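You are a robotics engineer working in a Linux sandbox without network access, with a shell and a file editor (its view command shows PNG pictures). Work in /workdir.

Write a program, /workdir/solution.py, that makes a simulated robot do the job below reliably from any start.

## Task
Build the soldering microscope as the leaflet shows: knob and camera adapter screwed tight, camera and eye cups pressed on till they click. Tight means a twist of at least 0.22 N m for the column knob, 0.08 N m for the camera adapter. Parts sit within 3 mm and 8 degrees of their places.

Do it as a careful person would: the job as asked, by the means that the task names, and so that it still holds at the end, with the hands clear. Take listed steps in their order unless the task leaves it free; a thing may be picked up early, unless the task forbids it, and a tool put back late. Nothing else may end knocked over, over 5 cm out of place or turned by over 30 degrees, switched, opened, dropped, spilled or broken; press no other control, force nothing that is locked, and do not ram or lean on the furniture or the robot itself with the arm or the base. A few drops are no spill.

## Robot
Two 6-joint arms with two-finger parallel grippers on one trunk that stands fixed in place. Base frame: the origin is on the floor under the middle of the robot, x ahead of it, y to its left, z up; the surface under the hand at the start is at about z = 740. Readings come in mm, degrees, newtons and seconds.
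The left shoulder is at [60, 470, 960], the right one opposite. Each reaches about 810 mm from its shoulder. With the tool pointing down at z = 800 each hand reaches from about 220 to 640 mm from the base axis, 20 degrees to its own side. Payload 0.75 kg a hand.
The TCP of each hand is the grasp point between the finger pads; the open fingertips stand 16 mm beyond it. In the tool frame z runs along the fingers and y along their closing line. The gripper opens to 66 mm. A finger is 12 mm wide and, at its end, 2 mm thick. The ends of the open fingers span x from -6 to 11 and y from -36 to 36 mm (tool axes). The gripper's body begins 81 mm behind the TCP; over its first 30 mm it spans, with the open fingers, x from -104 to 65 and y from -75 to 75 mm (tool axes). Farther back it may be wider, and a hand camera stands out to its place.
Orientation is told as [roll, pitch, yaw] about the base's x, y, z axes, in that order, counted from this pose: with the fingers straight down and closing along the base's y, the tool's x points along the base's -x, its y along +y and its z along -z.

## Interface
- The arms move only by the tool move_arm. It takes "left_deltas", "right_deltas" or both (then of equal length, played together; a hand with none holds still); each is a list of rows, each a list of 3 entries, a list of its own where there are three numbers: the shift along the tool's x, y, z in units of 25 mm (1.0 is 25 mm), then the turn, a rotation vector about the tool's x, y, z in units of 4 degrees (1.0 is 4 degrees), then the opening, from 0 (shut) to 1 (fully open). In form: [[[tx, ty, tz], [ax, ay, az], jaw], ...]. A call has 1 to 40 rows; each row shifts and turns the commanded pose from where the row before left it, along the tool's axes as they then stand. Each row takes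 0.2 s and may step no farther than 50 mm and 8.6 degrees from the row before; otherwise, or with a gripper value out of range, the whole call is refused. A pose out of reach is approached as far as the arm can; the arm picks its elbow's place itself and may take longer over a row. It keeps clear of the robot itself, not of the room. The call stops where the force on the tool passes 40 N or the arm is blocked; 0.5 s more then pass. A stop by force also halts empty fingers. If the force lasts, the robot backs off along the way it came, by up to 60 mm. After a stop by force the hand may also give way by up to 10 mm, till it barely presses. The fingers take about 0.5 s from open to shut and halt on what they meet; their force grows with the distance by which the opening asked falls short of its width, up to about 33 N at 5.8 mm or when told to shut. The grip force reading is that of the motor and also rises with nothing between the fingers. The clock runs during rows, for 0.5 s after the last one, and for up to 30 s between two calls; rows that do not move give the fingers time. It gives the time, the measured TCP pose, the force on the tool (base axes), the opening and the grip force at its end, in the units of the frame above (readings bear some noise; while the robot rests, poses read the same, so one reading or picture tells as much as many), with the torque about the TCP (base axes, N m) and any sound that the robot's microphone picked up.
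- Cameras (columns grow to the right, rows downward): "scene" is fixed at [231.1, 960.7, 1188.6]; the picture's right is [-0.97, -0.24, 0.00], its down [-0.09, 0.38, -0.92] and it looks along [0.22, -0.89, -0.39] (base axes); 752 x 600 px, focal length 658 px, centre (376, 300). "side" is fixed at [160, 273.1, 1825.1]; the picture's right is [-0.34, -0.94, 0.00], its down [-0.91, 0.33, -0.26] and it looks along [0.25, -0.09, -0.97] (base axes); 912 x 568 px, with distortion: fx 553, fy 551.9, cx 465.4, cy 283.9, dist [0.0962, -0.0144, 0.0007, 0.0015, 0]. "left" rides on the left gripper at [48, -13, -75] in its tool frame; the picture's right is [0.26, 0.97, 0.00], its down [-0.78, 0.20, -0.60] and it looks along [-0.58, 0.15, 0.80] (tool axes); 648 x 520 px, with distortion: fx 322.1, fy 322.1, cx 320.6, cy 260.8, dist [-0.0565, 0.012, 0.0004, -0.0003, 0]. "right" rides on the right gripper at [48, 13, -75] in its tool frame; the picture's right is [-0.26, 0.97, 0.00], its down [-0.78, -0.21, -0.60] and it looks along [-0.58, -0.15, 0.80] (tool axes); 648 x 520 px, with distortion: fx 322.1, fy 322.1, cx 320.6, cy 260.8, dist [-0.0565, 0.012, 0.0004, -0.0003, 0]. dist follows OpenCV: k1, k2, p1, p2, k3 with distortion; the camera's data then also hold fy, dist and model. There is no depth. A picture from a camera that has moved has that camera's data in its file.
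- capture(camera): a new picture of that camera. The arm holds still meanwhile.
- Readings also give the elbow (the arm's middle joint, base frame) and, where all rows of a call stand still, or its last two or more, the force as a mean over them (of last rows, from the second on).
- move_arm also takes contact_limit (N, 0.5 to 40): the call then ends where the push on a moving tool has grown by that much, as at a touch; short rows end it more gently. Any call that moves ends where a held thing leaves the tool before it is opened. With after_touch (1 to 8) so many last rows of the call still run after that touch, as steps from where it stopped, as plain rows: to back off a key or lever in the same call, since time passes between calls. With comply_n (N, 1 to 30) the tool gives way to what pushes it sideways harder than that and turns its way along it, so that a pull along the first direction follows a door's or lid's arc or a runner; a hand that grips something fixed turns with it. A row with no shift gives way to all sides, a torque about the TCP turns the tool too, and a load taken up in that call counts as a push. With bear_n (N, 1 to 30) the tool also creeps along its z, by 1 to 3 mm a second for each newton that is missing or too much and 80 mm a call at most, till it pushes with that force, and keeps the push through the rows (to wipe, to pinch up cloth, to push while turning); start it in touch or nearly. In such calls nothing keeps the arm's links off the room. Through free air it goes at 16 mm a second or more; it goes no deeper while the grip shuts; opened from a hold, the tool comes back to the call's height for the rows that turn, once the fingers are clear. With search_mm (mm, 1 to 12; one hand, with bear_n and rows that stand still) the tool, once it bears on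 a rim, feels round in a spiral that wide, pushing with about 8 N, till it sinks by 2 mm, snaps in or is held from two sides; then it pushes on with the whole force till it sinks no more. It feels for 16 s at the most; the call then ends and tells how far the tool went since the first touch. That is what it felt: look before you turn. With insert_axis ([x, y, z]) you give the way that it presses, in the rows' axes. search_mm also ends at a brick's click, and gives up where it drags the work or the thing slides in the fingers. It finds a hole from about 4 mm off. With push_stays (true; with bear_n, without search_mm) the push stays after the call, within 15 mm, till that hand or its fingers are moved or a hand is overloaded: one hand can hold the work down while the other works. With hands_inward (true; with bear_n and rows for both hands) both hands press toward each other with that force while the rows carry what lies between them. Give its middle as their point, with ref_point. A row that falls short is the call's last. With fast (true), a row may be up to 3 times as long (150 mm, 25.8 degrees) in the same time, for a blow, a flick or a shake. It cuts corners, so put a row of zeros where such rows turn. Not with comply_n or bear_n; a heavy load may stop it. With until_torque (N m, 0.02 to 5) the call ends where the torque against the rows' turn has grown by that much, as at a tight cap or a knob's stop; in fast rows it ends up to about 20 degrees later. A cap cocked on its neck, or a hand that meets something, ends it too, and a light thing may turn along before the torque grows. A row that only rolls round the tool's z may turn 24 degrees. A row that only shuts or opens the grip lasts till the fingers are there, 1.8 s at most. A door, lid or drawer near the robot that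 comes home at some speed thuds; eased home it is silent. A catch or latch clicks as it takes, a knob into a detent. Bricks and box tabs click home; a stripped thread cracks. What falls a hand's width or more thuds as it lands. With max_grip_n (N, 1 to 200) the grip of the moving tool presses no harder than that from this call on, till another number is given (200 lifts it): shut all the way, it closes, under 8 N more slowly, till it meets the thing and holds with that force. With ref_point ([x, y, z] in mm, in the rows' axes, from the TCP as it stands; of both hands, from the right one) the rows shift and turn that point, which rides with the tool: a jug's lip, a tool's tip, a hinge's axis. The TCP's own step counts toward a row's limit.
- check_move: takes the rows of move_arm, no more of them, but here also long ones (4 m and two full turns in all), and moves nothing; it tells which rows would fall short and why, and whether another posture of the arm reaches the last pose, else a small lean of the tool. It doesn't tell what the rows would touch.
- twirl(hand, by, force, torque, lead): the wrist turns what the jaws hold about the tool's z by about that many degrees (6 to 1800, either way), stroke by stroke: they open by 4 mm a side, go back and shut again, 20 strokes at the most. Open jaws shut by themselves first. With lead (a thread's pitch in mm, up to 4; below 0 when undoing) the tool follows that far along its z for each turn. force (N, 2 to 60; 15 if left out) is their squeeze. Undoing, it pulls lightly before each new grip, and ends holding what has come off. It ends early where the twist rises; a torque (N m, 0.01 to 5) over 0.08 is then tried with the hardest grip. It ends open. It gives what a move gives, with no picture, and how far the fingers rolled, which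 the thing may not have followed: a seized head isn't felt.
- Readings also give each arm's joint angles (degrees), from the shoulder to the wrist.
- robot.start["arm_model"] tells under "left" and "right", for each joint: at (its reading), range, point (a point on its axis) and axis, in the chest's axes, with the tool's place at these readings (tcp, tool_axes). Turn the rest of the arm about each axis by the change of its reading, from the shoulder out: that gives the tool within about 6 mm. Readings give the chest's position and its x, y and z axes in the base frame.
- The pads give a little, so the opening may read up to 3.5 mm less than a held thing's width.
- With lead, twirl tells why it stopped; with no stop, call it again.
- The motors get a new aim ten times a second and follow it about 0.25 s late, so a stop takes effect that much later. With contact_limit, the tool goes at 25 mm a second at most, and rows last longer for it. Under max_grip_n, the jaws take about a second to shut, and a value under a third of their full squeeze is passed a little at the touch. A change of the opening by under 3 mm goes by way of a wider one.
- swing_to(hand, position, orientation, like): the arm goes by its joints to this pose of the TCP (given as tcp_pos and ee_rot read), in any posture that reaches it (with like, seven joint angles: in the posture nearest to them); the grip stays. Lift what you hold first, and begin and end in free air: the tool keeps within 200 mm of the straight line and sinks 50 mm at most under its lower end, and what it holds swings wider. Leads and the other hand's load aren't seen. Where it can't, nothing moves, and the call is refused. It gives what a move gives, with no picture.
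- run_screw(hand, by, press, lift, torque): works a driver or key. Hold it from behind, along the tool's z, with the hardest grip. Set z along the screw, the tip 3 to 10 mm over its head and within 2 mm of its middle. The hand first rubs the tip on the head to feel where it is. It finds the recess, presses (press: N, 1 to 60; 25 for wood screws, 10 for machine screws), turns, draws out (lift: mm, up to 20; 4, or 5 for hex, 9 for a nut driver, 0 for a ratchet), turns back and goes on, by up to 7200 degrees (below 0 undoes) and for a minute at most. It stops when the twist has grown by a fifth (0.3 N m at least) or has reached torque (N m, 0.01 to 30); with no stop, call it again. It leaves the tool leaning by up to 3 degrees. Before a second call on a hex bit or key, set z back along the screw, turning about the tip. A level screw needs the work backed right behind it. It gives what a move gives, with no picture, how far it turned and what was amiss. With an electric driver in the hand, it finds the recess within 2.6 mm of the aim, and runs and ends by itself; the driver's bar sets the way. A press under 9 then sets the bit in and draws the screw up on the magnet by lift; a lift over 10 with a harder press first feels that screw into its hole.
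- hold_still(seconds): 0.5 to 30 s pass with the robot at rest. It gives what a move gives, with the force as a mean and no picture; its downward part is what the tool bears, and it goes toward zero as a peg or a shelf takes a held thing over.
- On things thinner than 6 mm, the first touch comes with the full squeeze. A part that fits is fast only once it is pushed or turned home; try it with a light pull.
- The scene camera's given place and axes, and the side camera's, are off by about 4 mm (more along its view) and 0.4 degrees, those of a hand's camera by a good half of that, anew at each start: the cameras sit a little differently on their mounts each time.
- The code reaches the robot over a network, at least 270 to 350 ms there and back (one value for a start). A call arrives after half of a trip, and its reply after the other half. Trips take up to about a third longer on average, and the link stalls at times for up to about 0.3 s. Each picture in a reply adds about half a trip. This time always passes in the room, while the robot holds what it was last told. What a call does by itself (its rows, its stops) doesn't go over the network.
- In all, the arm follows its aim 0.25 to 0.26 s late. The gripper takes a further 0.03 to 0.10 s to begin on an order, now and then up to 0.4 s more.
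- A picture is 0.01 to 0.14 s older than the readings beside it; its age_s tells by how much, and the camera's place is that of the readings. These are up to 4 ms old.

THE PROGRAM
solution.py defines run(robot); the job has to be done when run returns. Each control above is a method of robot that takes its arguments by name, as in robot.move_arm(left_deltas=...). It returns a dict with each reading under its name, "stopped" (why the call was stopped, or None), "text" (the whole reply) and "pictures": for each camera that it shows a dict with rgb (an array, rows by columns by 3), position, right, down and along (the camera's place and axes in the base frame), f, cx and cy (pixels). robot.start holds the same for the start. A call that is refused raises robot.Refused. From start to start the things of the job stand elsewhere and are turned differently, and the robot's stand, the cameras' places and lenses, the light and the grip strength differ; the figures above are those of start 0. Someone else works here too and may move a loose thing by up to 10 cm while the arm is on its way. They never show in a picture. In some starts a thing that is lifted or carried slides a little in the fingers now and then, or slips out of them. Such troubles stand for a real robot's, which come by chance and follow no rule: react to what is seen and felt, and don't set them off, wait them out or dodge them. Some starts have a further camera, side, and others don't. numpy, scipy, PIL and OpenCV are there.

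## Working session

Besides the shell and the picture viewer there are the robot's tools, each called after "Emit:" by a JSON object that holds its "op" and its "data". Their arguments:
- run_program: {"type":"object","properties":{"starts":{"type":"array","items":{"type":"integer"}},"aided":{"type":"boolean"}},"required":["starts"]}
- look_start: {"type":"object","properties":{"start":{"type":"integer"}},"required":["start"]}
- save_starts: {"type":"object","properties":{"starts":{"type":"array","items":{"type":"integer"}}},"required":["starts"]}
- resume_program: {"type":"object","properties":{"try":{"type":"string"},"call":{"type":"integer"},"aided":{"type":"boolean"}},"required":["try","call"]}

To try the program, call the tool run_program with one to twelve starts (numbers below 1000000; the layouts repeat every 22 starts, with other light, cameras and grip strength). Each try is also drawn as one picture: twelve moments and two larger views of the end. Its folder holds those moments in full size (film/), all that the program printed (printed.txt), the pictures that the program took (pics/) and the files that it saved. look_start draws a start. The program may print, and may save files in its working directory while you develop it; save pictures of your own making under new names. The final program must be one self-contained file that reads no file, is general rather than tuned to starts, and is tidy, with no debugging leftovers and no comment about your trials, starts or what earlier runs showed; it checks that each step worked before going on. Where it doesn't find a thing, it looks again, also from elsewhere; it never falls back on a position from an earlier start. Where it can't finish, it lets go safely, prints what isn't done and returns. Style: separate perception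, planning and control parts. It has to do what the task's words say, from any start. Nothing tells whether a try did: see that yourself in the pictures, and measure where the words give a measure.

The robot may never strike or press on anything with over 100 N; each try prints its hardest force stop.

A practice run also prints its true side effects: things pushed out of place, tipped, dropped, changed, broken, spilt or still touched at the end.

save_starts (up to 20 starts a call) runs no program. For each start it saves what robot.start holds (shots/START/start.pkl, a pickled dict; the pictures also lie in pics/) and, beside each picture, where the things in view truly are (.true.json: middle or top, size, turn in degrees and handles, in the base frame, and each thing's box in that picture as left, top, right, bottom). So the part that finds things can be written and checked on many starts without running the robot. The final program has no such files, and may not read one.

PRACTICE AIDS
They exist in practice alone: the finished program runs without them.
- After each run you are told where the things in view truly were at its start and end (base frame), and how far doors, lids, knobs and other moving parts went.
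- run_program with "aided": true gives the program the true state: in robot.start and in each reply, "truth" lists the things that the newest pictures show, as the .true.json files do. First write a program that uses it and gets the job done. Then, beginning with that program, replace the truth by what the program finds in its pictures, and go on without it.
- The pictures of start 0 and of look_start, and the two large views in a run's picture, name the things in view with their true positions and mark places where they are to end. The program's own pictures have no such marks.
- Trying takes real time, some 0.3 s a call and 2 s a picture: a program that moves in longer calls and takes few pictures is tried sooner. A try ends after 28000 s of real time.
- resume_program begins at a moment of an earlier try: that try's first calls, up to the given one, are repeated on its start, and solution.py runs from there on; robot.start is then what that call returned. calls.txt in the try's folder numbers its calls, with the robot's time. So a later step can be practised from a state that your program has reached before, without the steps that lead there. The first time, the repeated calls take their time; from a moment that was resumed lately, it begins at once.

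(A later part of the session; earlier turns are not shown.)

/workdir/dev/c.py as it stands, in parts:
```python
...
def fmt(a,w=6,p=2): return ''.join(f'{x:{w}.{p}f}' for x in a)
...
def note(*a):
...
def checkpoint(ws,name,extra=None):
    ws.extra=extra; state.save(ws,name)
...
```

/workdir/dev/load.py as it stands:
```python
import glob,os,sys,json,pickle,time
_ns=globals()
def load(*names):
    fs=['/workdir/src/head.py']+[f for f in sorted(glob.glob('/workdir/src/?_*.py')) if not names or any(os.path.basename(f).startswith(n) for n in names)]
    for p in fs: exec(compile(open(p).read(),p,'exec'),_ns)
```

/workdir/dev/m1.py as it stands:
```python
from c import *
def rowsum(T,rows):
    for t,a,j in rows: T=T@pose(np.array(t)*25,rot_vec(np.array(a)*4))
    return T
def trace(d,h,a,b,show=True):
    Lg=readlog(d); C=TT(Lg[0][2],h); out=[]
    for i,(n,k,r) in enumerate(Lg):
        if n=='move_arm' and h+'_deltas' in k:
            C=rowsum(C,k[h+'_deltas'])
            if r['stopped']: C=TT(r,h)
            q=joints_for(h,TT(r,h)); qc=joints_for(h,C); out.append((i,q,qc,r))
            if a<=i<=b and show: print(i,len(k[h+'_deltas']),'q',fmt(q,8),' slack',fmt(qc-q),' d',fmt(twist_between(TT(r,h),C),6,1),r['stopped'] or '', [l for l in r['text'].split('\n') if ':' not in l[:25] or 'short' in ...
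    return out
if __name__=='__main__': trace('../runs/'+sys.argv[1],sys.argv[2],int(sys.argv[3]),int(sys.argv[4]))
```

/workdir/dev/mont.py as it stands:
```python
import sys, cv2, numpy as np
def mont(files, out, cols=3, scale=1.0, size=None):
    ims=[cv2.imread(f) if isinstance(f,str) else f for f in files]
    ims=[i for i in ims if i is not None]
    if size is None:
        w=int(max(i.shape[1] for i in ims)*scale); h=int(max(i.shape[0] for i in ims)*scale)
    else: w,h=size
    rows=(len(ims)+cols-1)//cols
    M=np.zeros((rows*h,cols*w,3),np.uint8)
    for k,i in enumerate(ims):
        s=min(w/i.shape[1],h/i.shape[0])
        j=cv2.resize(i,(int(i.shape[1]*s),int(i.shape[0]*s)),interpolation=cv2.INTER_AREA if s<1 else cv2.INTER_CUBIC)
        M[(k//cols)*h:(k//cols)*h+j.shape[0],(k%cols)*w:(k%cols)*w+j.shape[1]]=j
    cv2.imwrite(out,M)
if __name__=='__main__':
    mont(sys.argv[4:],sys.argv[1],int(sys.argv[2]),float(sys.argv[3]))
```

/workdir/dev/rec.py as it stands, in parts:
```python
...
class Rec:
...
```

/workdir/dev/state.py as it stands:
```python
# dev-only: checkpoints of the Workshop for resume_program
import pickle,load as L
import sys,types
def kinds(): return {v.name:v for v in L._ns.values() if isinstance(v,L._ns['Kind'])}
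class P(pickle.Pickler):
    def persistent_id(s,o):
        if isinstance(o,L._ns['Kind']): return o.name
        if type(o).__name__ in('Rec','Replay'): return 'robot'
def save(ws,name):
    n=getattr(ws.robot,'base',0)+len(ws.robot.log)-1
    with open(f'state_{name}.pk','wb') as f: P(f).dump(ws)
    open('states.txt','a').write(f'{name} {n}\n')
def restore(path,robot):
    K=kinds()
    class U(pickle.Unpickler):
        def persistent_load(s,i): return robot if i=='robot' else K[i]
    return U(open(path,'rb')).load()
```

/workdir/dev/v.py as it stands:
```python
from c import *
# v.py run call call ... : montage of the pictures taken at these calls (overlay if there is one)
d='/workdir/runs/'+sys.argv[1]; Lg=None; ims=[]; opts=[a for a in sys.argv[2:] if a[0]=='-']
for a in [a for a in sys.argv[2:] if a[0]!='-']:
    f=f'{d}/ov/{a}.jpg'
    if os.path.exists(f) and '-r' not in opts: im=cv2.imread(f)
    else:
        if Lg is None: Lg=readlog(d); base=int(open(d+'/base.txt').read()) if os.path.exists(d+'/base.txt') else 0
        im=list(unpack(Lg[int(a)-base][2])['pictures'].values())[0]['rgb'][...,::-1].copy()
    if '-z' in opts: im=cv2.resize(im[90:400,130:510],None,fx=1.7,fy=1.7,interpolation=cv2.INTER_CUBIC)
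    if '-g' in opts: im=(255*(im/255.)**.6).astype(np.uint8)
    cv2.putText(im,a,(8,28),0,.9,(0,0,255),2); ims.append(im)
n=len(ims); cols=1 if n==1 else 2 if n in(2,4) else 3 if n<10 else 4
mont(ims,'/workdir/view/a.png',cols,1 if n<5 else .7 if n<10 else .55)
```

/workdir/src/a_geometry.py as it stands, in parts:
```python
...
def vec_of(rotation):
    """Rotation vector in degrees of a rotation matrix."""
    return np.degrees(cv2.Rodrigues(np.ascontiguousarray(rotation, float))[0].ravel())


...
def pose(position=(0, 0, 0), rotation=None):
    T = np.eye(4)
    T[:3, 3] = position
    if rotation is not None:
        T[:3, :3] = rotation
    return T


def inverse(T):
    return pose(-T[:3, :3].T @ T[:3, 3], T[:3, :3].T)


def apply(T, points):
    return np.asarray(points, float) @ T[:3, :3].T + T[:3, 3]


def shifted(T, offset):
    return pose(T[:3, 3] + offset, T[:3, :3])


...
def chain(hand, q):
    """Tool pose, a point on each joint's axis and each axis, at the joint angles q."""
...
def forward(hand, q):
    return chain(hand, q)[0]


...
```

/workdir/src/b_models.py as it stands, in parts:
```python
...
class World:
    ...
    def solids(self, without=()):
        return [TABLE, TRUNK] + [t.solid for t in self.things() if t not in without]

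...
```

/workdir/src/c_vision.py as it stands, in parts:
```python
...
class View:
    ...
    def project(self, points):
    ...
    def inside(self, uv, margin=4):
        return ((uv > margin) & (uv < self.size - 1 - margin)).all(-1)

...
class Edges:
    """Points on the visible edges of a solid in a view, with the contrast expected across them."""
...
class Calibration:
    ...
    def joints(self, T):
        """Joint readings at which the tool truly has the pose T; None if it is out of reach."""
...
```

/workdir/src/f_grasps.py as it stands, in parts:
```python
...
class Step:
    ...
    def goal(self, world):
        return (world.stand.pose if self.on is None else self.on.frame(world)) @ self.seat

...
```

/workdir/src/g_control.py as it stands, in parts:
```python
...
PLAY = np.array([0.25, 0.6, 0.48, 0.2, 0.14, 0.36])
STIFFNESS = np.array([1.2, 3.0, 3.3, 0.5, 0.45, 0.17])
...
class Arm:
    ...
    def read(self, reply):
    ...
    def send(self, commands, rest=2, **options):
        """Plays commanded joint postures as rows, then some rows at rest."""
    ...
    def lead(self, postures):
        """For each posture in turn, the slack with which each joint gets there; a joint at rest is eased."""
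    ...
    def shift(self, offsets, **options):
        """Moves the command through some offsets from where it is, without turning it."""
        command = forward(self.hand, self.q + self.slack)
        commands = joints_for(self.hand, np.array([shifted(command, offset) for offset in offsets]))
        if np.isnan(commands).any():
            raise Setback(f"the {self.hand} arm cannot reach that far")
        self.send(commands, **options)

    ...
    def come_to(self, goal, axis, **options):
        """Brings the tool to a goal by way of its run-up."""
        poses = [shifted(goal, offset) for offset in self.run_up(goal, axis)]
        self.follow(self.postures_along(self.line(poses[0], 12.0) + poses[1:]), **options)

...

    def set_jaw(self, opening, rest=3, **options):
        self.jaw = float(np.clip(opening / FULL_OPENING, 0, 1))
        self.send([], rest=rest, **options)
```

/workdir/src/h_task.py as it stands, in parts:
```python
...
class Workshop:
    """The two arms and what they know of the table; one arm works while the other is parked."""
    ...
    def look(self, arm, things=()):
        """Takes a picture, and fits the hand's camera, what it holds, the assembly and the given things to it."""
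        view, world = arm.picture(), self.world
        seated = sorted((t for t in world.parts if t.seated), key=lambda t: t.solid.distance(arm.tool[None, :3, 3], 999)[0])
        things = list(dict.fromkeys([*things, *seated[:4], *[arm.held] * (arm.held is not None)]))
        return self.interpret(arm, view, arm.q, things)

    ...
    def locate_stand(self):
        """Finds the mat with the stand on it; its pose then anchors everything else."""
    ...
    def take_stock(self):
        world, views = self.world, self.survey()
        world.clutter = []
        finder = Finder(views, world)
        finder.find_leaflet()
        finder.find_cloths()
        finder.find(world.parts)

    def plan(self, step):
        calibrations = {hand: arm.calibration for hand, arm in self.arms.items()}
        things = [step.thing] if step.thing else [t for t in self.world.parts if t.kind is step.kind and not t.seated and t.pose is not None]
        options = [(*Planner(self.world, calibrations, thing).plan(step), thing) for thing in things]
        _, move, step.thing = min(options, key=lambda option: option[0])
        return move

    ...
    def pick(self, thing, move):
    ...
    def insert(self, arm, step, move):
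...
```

```bash
cd /workdir/dev && python - <<'E'
from m1 import *
for h in HANDS:
    o=trace('../runs/015_start8',h,0,0,False)
    C=np.array([forward(h,qc)[:3,3] for i,q,qc,r in o[-45:]]); A=np.array([r[h+'_tcp_pos'] for i,q,qc,r in o[-45:]])
    idx=[*range(1,18),*range(28,36)]
    for ax in range(3):
        k=sorted(idx,key=lambda i:C[i,ax]); m=C[idx,ax].mean()
        print(h[0],ax,'cmd',fmt(C[k,ax]-m,5,1)); print('    act',fmt(A[k,ax]-A[idx,ax].mean(),5,1))
    E=(A-C)[idx]; print(np.corrcoef(E.T).round(2).tolist(), 'lag1',[round(np.corrcoef(E[:-1,a],E[1:,a])[0,1],2) for a in range(3)])
E
```

```text
l 0 cmd  -1.9 -1.7 -1.5 -1.5 -1.0 -0.9 -0.7 -0.6 -0.6 -0.5 -0.4 -0.2  0.0  0.1  0.2  0.2  0.5  0.9  1.2  1.2  1.2  1.3  1.5  1.5  1.7
    act  -2.3 -1.0 -1.9 -2.4 -1.1 -1.2 -0.3 -0.3  0.4 -1.1 -0.3 -0.6 -0.4  0.6  0.3 -0.0  1.1  1.5  0.6  0.5  1.5  1.7  1.8  1.5  1.6
l 1 cmd  -2.2 -1.9 -1.7 -1.5 -1.3 -1.0 -0.8 -0.8 -0.8 -0.6 -0.5 -0.3  0.1  0.1  0.6  0.6  0.9  1.0  1.3  1.3  1.4  1.4  1.5  1.6  1.6
    act  -1.7 -1.9 -2.0 -1.7 -1.8 -1.0 -0.4 -1.3 -1.3  0.0 -0.6 -0.3 -0.6  0.4  1.3 -0.6  0.5  2.0  2.6  2.6  0.4  1.0  1.8  1.2  0.7
l 2 cmd  -2.0 -1.9 -1.8 -1.7 -1.5 -1.4 -1.0 -0.7 -0.6 -0.6 -0.4 -0.2 -0.0  0.2  0.2  0.7  0.8  0.9  1.0  1.1  1.5  1.7  1.8  1.9  2.0
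    act  -1.1 -3.1 -2.3 -0.4 -1.6 -2.7 -0.2 -0.9 -1.7  0.1  0.4  0.6  0.9 -0.4 -0.3  0.4  0.7  0.6  1.9  0.5  2.6  1.6  0.1  1.1  2.5
[[1.0, -0.22, 0.33], [-0.22, 1.0, -0.38], [0.33, -0.38, 1.0]] lag1 [np.float64(-0.03), np.float64(0.07), np.float64(0.35)]
r 0 cmd  -1.9 -1.7 -1.6 -1.5 -1.1 -0.9 -0.7 -0.6 -0.6 -0.5 -0.3 -0.2  0.1  0.1  0.2  0.2  0.5  1.0  1.2  1.2  1.3  1.3  1.5  1.5  1.7
    act  -2.5 -1.4 -1.2 -1.8 -0.8 -1.0 -0.8 -1.0 -0.8 -0.8 -0.8 -0.7 -0.1 -0.6  0.4  0.8  0.1  0.8  1.5  1.8  1.7  0.6  2.4  2.0  1.7
r 1 cmd  -2.2 -2.0 -1.7 -1.5 -1.3 -1.0 -0.8 -0.8 -0.8 -0.6 -0.5 -0.3  0.0  0.1  0.6  0.6  0.9  1.0  1.2  1.3  1.4  1.5  1.5  1.6  1.6
    act  -2.5 -2.0 -1.7 -2.6 -0.1 -0.5 -1.4 -0.9 -0.0 -0.4 -1.1  0.4  0.6  0.6  0.4  0.5  1.3  0.7  1.6  1.6  0.8  0.5  1.1  1.9  1.4
r 2 cmd  -2.0 -1.9 -1.8 -1.7 -1.5 -1.5 -1.0 -0.7 -0.6 -0.6 -0.5 -0.2 -0.0  0.2  0.2  0.7  0.8  0.9  1.0  1.1  1.5  1.7  1.8  1.9  2.0
    act  -2.0 -1.7 -1.6 -2.0 -2.1 -2.1 -0.9 -1.2 -2.2  0.4  0.4  0.5  0.5  0.6 -0.7 -0.1  1.8  1.0  1.8  1.4  1.5  2.2  2.0  1.2  2.4
[[1.0, 0.15, 0.03], [0.15, 1.0, -0.41], [0.03, -0.41, 1.0]] lag1 [np.float64(0.23), np.float64(0.41), np.float64(0.45)]
```

```bash
cd /workdir
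python - <<'E'
p='src/g_control.py'; s=open(p).read()
s=s.replace('''    def set_jaw''','''    def push(self, postures, force, **options):
        """Follows postures while in touch, with the joints wound up to exert a force at the TCP."""
        T, points, axes = chain(self.hand, self.q)
        windup = np.cross(axes, T[:3, 3] - points) @ force / 1000 / STIFFNESS
        shares = np.minimum(np.arange(1, len(postures) + 1) / min(len(postures), 3), 1)
        self.send(np.array(postures) + self.lead(postures) + np.outer(shares, windup), **options)

    def relax(self):
        """Lets the command come back to where the arm is, so that it presses on nothing."""
        if np.abs(self.slack / PLAY).max() > 0.3:
            self.send([self.q + self.slack * share for share in (0.5, 0.15, 0.0)])

    def set_jaw''')
open(p,'w').write(s)
E
cat >> dev/c.py <<'E'
def overlay(w,view,things,name):
    im=view.image[...,::-1].copy()
    for t in things:
        if t.pose is not None and view.inside(view.project(apply(t.pose,t.kind.skin))).any():
            e=Edges(view,t.solid,w.solids([t]),6,300)
            for u in e.uv: cv2.circle(im,(int(u[0]*4),int(u[1]*4)),3,(0,255,255) if t.kind in(MAT,STAND) else (255,0,255),-1,cv2.LINE_AA,shift=2)
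    os.makedirs('ov',exist_ok=True); cv2.imwrite(f'ov/{name}.jpg',im)
def with_overlays():
    old=Workshop.interpret
    def new(self,arm,view,q,things=()):
        fit=old(self,arm,view,q,things)
        if things: overlay(self.world,view,fit.things,self.robot.base+len(self.robot.log)-1)
        return fit
    Workshop.interpret=new
def resume(robot,run,name):
    base=dict(l.split() for l in open(f'/workdir/runs/{run}/states.txt'))[name]; open('base.txt','w').write(base)
    return state.restore(f'/workdir/runs/{run}/state_{name}.pk',Rec(robot,int(base)))
E
cat > solution.py <<'E'
import sys; sys.path.insert(0,'/workdir/dev')
from c import *
with_overlays()
def run(robot):
    w=Workshop(Rec(robot)); w.locate_stand(); w.take_stock(); checkpoint(w,'stock')
    step=w.steps[5]; move=w.plan(step); note(move.hand,move.is_final); arm=w.pick(step.thing,move); world,thing=w.world,step.thing
    turn = inverse(step.goal(world)) @ move.goal
    mouth = apply(inverse(turn), step.mouth)
    def tool(rise): return step.goal(world) @ pose(rise * UP) @ turn @ inverse(arm.in_hand)
    def off(): return apply(inverse(step.goal(world)), apply(thing.pose, mouth)) - step.mouth - step.travel*UP
    def lean(): return vec_of((inverse(step.goal(world)) @ thing.pose @ inverse(turn))[:3, :3])
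    axis, hover = UP, step.travel + 3
    w.go(arm, arm.calibration.joints(tool(hover + 22)))
    note("above", thing, w.look(arm), off(), lean()); checkpoint(w,'above',move)
    for d in ((0,0),(0,0),(1.5,0),(-1.5,0),(0,1.5),(0,-1.5),(3,0),(0,3)):
        d=np.r_[d,0.]; arm.come_to(shifted(tool(hover),d),axis); note('came',d,off(),lean())
        note("hover", thing, w.look(arm), off(), lean())
        for k in range(3):
            arm.shift([-axis*x for x in (2,4,5.5)]); note("   down", off(), lean(), arm.force, arm.stopped)
        note("look", thing, w.look(arm), off(), lean())
        arm.shift([axis*x for x in (5,10,15,20,25)])
E
```

```text
(no output)
```

Emit:
{"op": "run_program", "data": {"starts": [34]}}

```text
start 34: the program ran to its end; ended at 295 s after 125 calls; force stops 0; side effects: ms light is still touched; picture: runs/016_start34/film.png
truly, at the start (base frame, mm): blue stage plate middle [314.0, 388.0, 753.0], turned 153.0 degrees; stage clip middle [550.0, 459.0, 748.0], turned 115.0 degrees; stage clip middle [594.0, 201.0, 748.0], turned 2.0 degrees; yellow spot lamp middle [269.0, -87.0, 782.0], turned 56.0 degrees; yellow spot lamp middle [381.0, -167.0, 782.0], turned 157.0 degrees; ring light middle [460.0, 205.0, 761.0], turned -90.0 degrees; red guard lens middle [347.0, -377.0, 758.0], turned -58.0 degrees; brass spacer sleeve middle [423.0, -354.0, 760.0], turned 120.0 degrees; focus arm middle [463.0, 325.0, 771.0], turned -90.0 degrees; black column washer middle [272.0, -272.0, 758.0], turned -90.0 degrees; zoom body middle [308.0, -171.0, 788.0], turned 165.0 degrees; prism head middle [518.0, -331.0, 781.0], turned -89.0 degrees; eyepiece middle [417.0, -298.0, 773.0], turned 92.0 degrees; eyepiece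 middle [277.0, 44.0, 773.0], turned 59.0 degrees; column knob middle [314.0, -479.0, 752.0], turned -97.0 degrees; camera adapter middle [447.0, -448.0, 756.0], turned -178.0 degrees
truly, at the end (base frame, mm): blue stage plate middle [314.0, 388.0, 753.0], turned 153.0 degrees; stage clip middle [550.0, 459.0, 748.0], turned 115.0 degrees; stage clip middle [594.0, 201.0, 748.0], turned 2.0 degrees; yellow spot lamp middle [269.0, -88.0, 782.0], turned 56.0 degrees; yellow spot lamp middle [382.0, -167.0, 782.0], turned 157.0 degrees; ring light middle [450.0, 15.0, 959.0], turned -107.0 degrees; red guard lens middle [347.0, -377.0, 758.0], turned -58.0 degrees; brass spacer sleeve middle [423.0, -354.0, 760.0], turned 120.0 degrees; focus arm middle [463.0, 325.0, 771.0], turned -90.0 degrees; black column washer middle [272.0, -272.0, 758.0], turned -90.0 degrees; zoom body middle [308.0, -171.0, 788.0], turned 165.0 degrees; prism head middle [518.0, -331.0, 781.0], turned -89.0 degrees; eyepiece middle [417.0, -298.0, 773.0], turned 91.0 degrees; eyepiece middle [277.0, 44.0, 773.0], turned 59.0 degrees; column knob middle [314.0, -479.0, 752.0], turned -97.0 degrees; camera adapter middle [447.0, -448.0, 756.0], turned -178.0 degrees
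```

```bash
cd /workdir && cat runs/016_start34/notes.txt
```

```text
58 left True
61 far [0.80/260 bg 121/121]
63 near [0.89/257 bg 17/17]
64 in (0.9 -0.4 0.7 -0.4 0.3 -0.2)
65 shut 39.6 39.4
67 held [0.48/260 bg 13/13] (0.0 0.0 0.0 0.0 0.0 0.0)
69 above [0.48/260 bg 0/0] (-1.8 1.3 20.9) (0.8 0.1 0.3)
70 came (0.0 0.0 0.0) (1.5 0.2 3.9) (0.1 -0.6 0.2)
71 hover [0.44/260 bg 0/0] (1.5 0.4 3.9) (0.1 -0.6 0.2)
72    down (0.8 -0.4 3.3) (-0.2 -0.8 0.2) (-0.7 -2.8 2.9) None
73    down (0.1 -1.4 2.8) (-0.4 -1.1 -0.1) (0.6 -4.8 6.4) None
74    down (-0.5 -2.6 -1.0) (-0.6 -1.2 -0.4) (1.9 -4.0 6.0) None
75 look [0.40/260 bg 0/0] (-0.2 -2.8 -1.3) (-0.6 -1.2 -0.3)
77 came (0.0 0.0 0.0) (-0.9 -0.8 -0.4) (0.2 0.6 0.0)
78 hover [0.39/260 bg 0/0] (-0.7 -1.0 -0.3) (0.1 0.6 -0.0)
79    down (-1.1 -1.5 -0.9) (-0.0 0.0 -0.4) (2.5 -8.2 5.6) None
80    down (-0.8 -1.4 -2.0) (-0.4 -0.3 -0.4) (2.1 -6.0 6.1) None
81    down (-0.1 -1.4 -3.4) (-0.5 -0.7 -0.3) (3.7 -8.6 4.8) None
82 look [0.34/260 bg 0/0] (0.2 -1.2 -3.4) (-0.6 -0.7 -0.3)
84 came (1.5 0.0 0.0) (0.3 -0.0 5.1) (-0.2 -0.5 -0.4)
85 hover [0.40/260 bg 0/0] (0.5 -0.1 5.2) (-0.2 -0.5 -0.3)
86    down (0.1 -1.0 3.9) (-0.3 -0.7 -0.4) (1.4 -6.7 5.8) None
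87    down (0.9 -1.7 2.7) (-0.6 -1.2 -0.4) (0.9 -5.0 6.2) None
88    down (-0.5 -2.1 -1.2) (-0.8 -1.1 -0.5) (-0.6 -1.7 5.3) None
89 look [0.38/260 bg 0/0] (-0.2 -2.2 -1.3) (-0.9 -1.1 -0.4)
91 came (-1.5 0.0 0.0) (-4.6 -3.7 8.4) (-0.6 -0.1 0.1)
92 hover [0.42/260 bg 0/0] (-4.5 -3.6 8.3) (-0.6 -0.1 0.1)
93    down (-4.6 -3.8 5.3) (-0.6 -0.1 -0.1) (1.4 -7.9 2.3) None
94    down (-4.3 -3.3 2.8) (-0.8 -0.4 0.1) (1.7 -6.6 5.1) None
95    down (-3.8 -3.1 0.6) (-0.9 -0.7 0.1) (0.5 -6.9 6.2) None
96 look [0.34/260 bg 0/0] (-3.7 -3.2 0.4) (-0.9 -0.7 0.1)
98 came (0.0 1.5 0.0) (1.9 3.6 5.4) (0.1 -0.3 -0.1)
99 hover [0.37/260 bg 21/22] (2.1 3.3 5.3) (0.1 -0.3 -0.1)
100    down (1.0 2.0 4.1) (-0.2 -0.6 -0.2) (0.6 -6.7 6.0) None
101    down (0.7 1.8 2.7) (-0.5 -0.9 -0.3) (0.0 -5.5 5.8) None
102    down (-0.5 1.1 -0.1) (-0.7 -1.0 -0.3) (-2.4 -0.2 5.0) None
103 look [0.32/260 bg 0/0] (0.1 0.9 0.1) (-0.7 -1.0 -0.3)
105 came (0.0 -1.5 0.0) (2.7 1.1 3.1) (-0.2 -0.0 0.4)
106 hover [0.35/260 bg 0/0] (2.8 0.8 3.1) (-0.3 0.0 0.4)
107    down (2.2 0.5 2.8) (-0.4 -0.1 0.1) (3.7 -9.7 3.3) None
108    down (1.7 -0.5 2.2) (-0.6 -0.4 0.2) (0.9 -6.3 5.3) None
109    down (1.1 -1.0 -1.4) (-0.7 -0.7 0.1) (3.4 -8.7 5.7) None
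110 look [0.37/260 bg 0/0] (1.6 -1.0 -1.4) (-0.7 -0.7 0.1)
112 came (3.0 0.0 0.0) (5.7 2.5 2.8) (0.1 0.1 0.4)
113 hover [0.40/260 bg 0/0] (5.6 2.4 3.0) (0.1 0.2 0.5)
114    down (5.5 1.2 2.8) (-0.1 -0.1 0.2) (5.8 -9.0 3.8) None
115    down (5.0 0.3 2.6) (-0.4 -0.4 0.1) (1.5 -5.7 7.6) None
116    down (4.4 -0.4 2.3) (-0.7 -0.7 0.1) (-1.6 -2.4 5.3) None
117 look [0.32/260 bg 0/0] (4.5 -0.6 2.1) (-0.8 -0.7 0.1)
119 came (0.0 3.0 0.0) (2.8 4.6 0.9) (0.2 0.1 -0.0)
120 hover [0.35/260 bg 15/16] (2.7 4.2 0.9) (0.1 0.1 -0.0)
121    down (0.9 3.0 -2.4) (-0.0 0.0 -0.2) (1.5 -5.5 4.1) None
122    down (2.1 3.1 -3.6) (-0.2 -0.5 -0.1) (2.8 -7.4 5.5) None
123    down (2.0 2.8 -4.6) (-0.4 -0.5 -0.0) (-1.8 -1.0 7.3) None
124 look [0.40/260 bg 0/0] (2.3 2.6 -4.7) (-0.5 -0.6 -0.0)
```

```bash
cd /workdir; ls; ls src dev runs; wc -l src/*.py dev/c.py
```

```text
dev
pics
runs
shots
solution.py
src
start0
view
dev:
__pycache__
ba.pkl
ba.py
c.py
f1.py
f2.pkl
f2.py
g1.py
g2.py
geo.py
h1.py
k1.py
k2.py
lib.py
load.py
m1.py
m2.py
m3.py
mont.py
pm.py
q1.py
rec.py
s1.py
s2.py
s3.py
s4.py
s5.py
s6.py
s7.py
s8.py
state.py
t1.py
t2.py
t3.py
t4.py
t5.py
t6.py
t7.py
v.py
world1.pkl
world11.pkl
world12.pkl
world16.pkl
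world20.pkl
world21.pkl
world3.pkl
world8.pkl

runs:
003_start0
005_start13
006_start13
006_start35
007_start13
008_start0
008_start13
009_start13
010_start13
011_start13
012_start1
012_start11
012_start12
012_start16
012_start20
012_start21
012_start3
012_start8
013_start12
013_start8
014_start12
015_start8
016_start34

src:
a_geometry.py
b_models.py
c_vision.py
d_detect.py
e_paths.py
f_grasps.py
g_control.py
h_task.py
head.py
   316 src/a_geometry.py
   224 src/b_models.py
   431 src/c_vision.py
   375 src/d_detect.py
    96 src/e_paths.py
   275 src/f_grasps.py
   178 src/g_control.py
   234 src/h_task.py
    10 src/head.py
    48 dev/c.py
  2187 total
```

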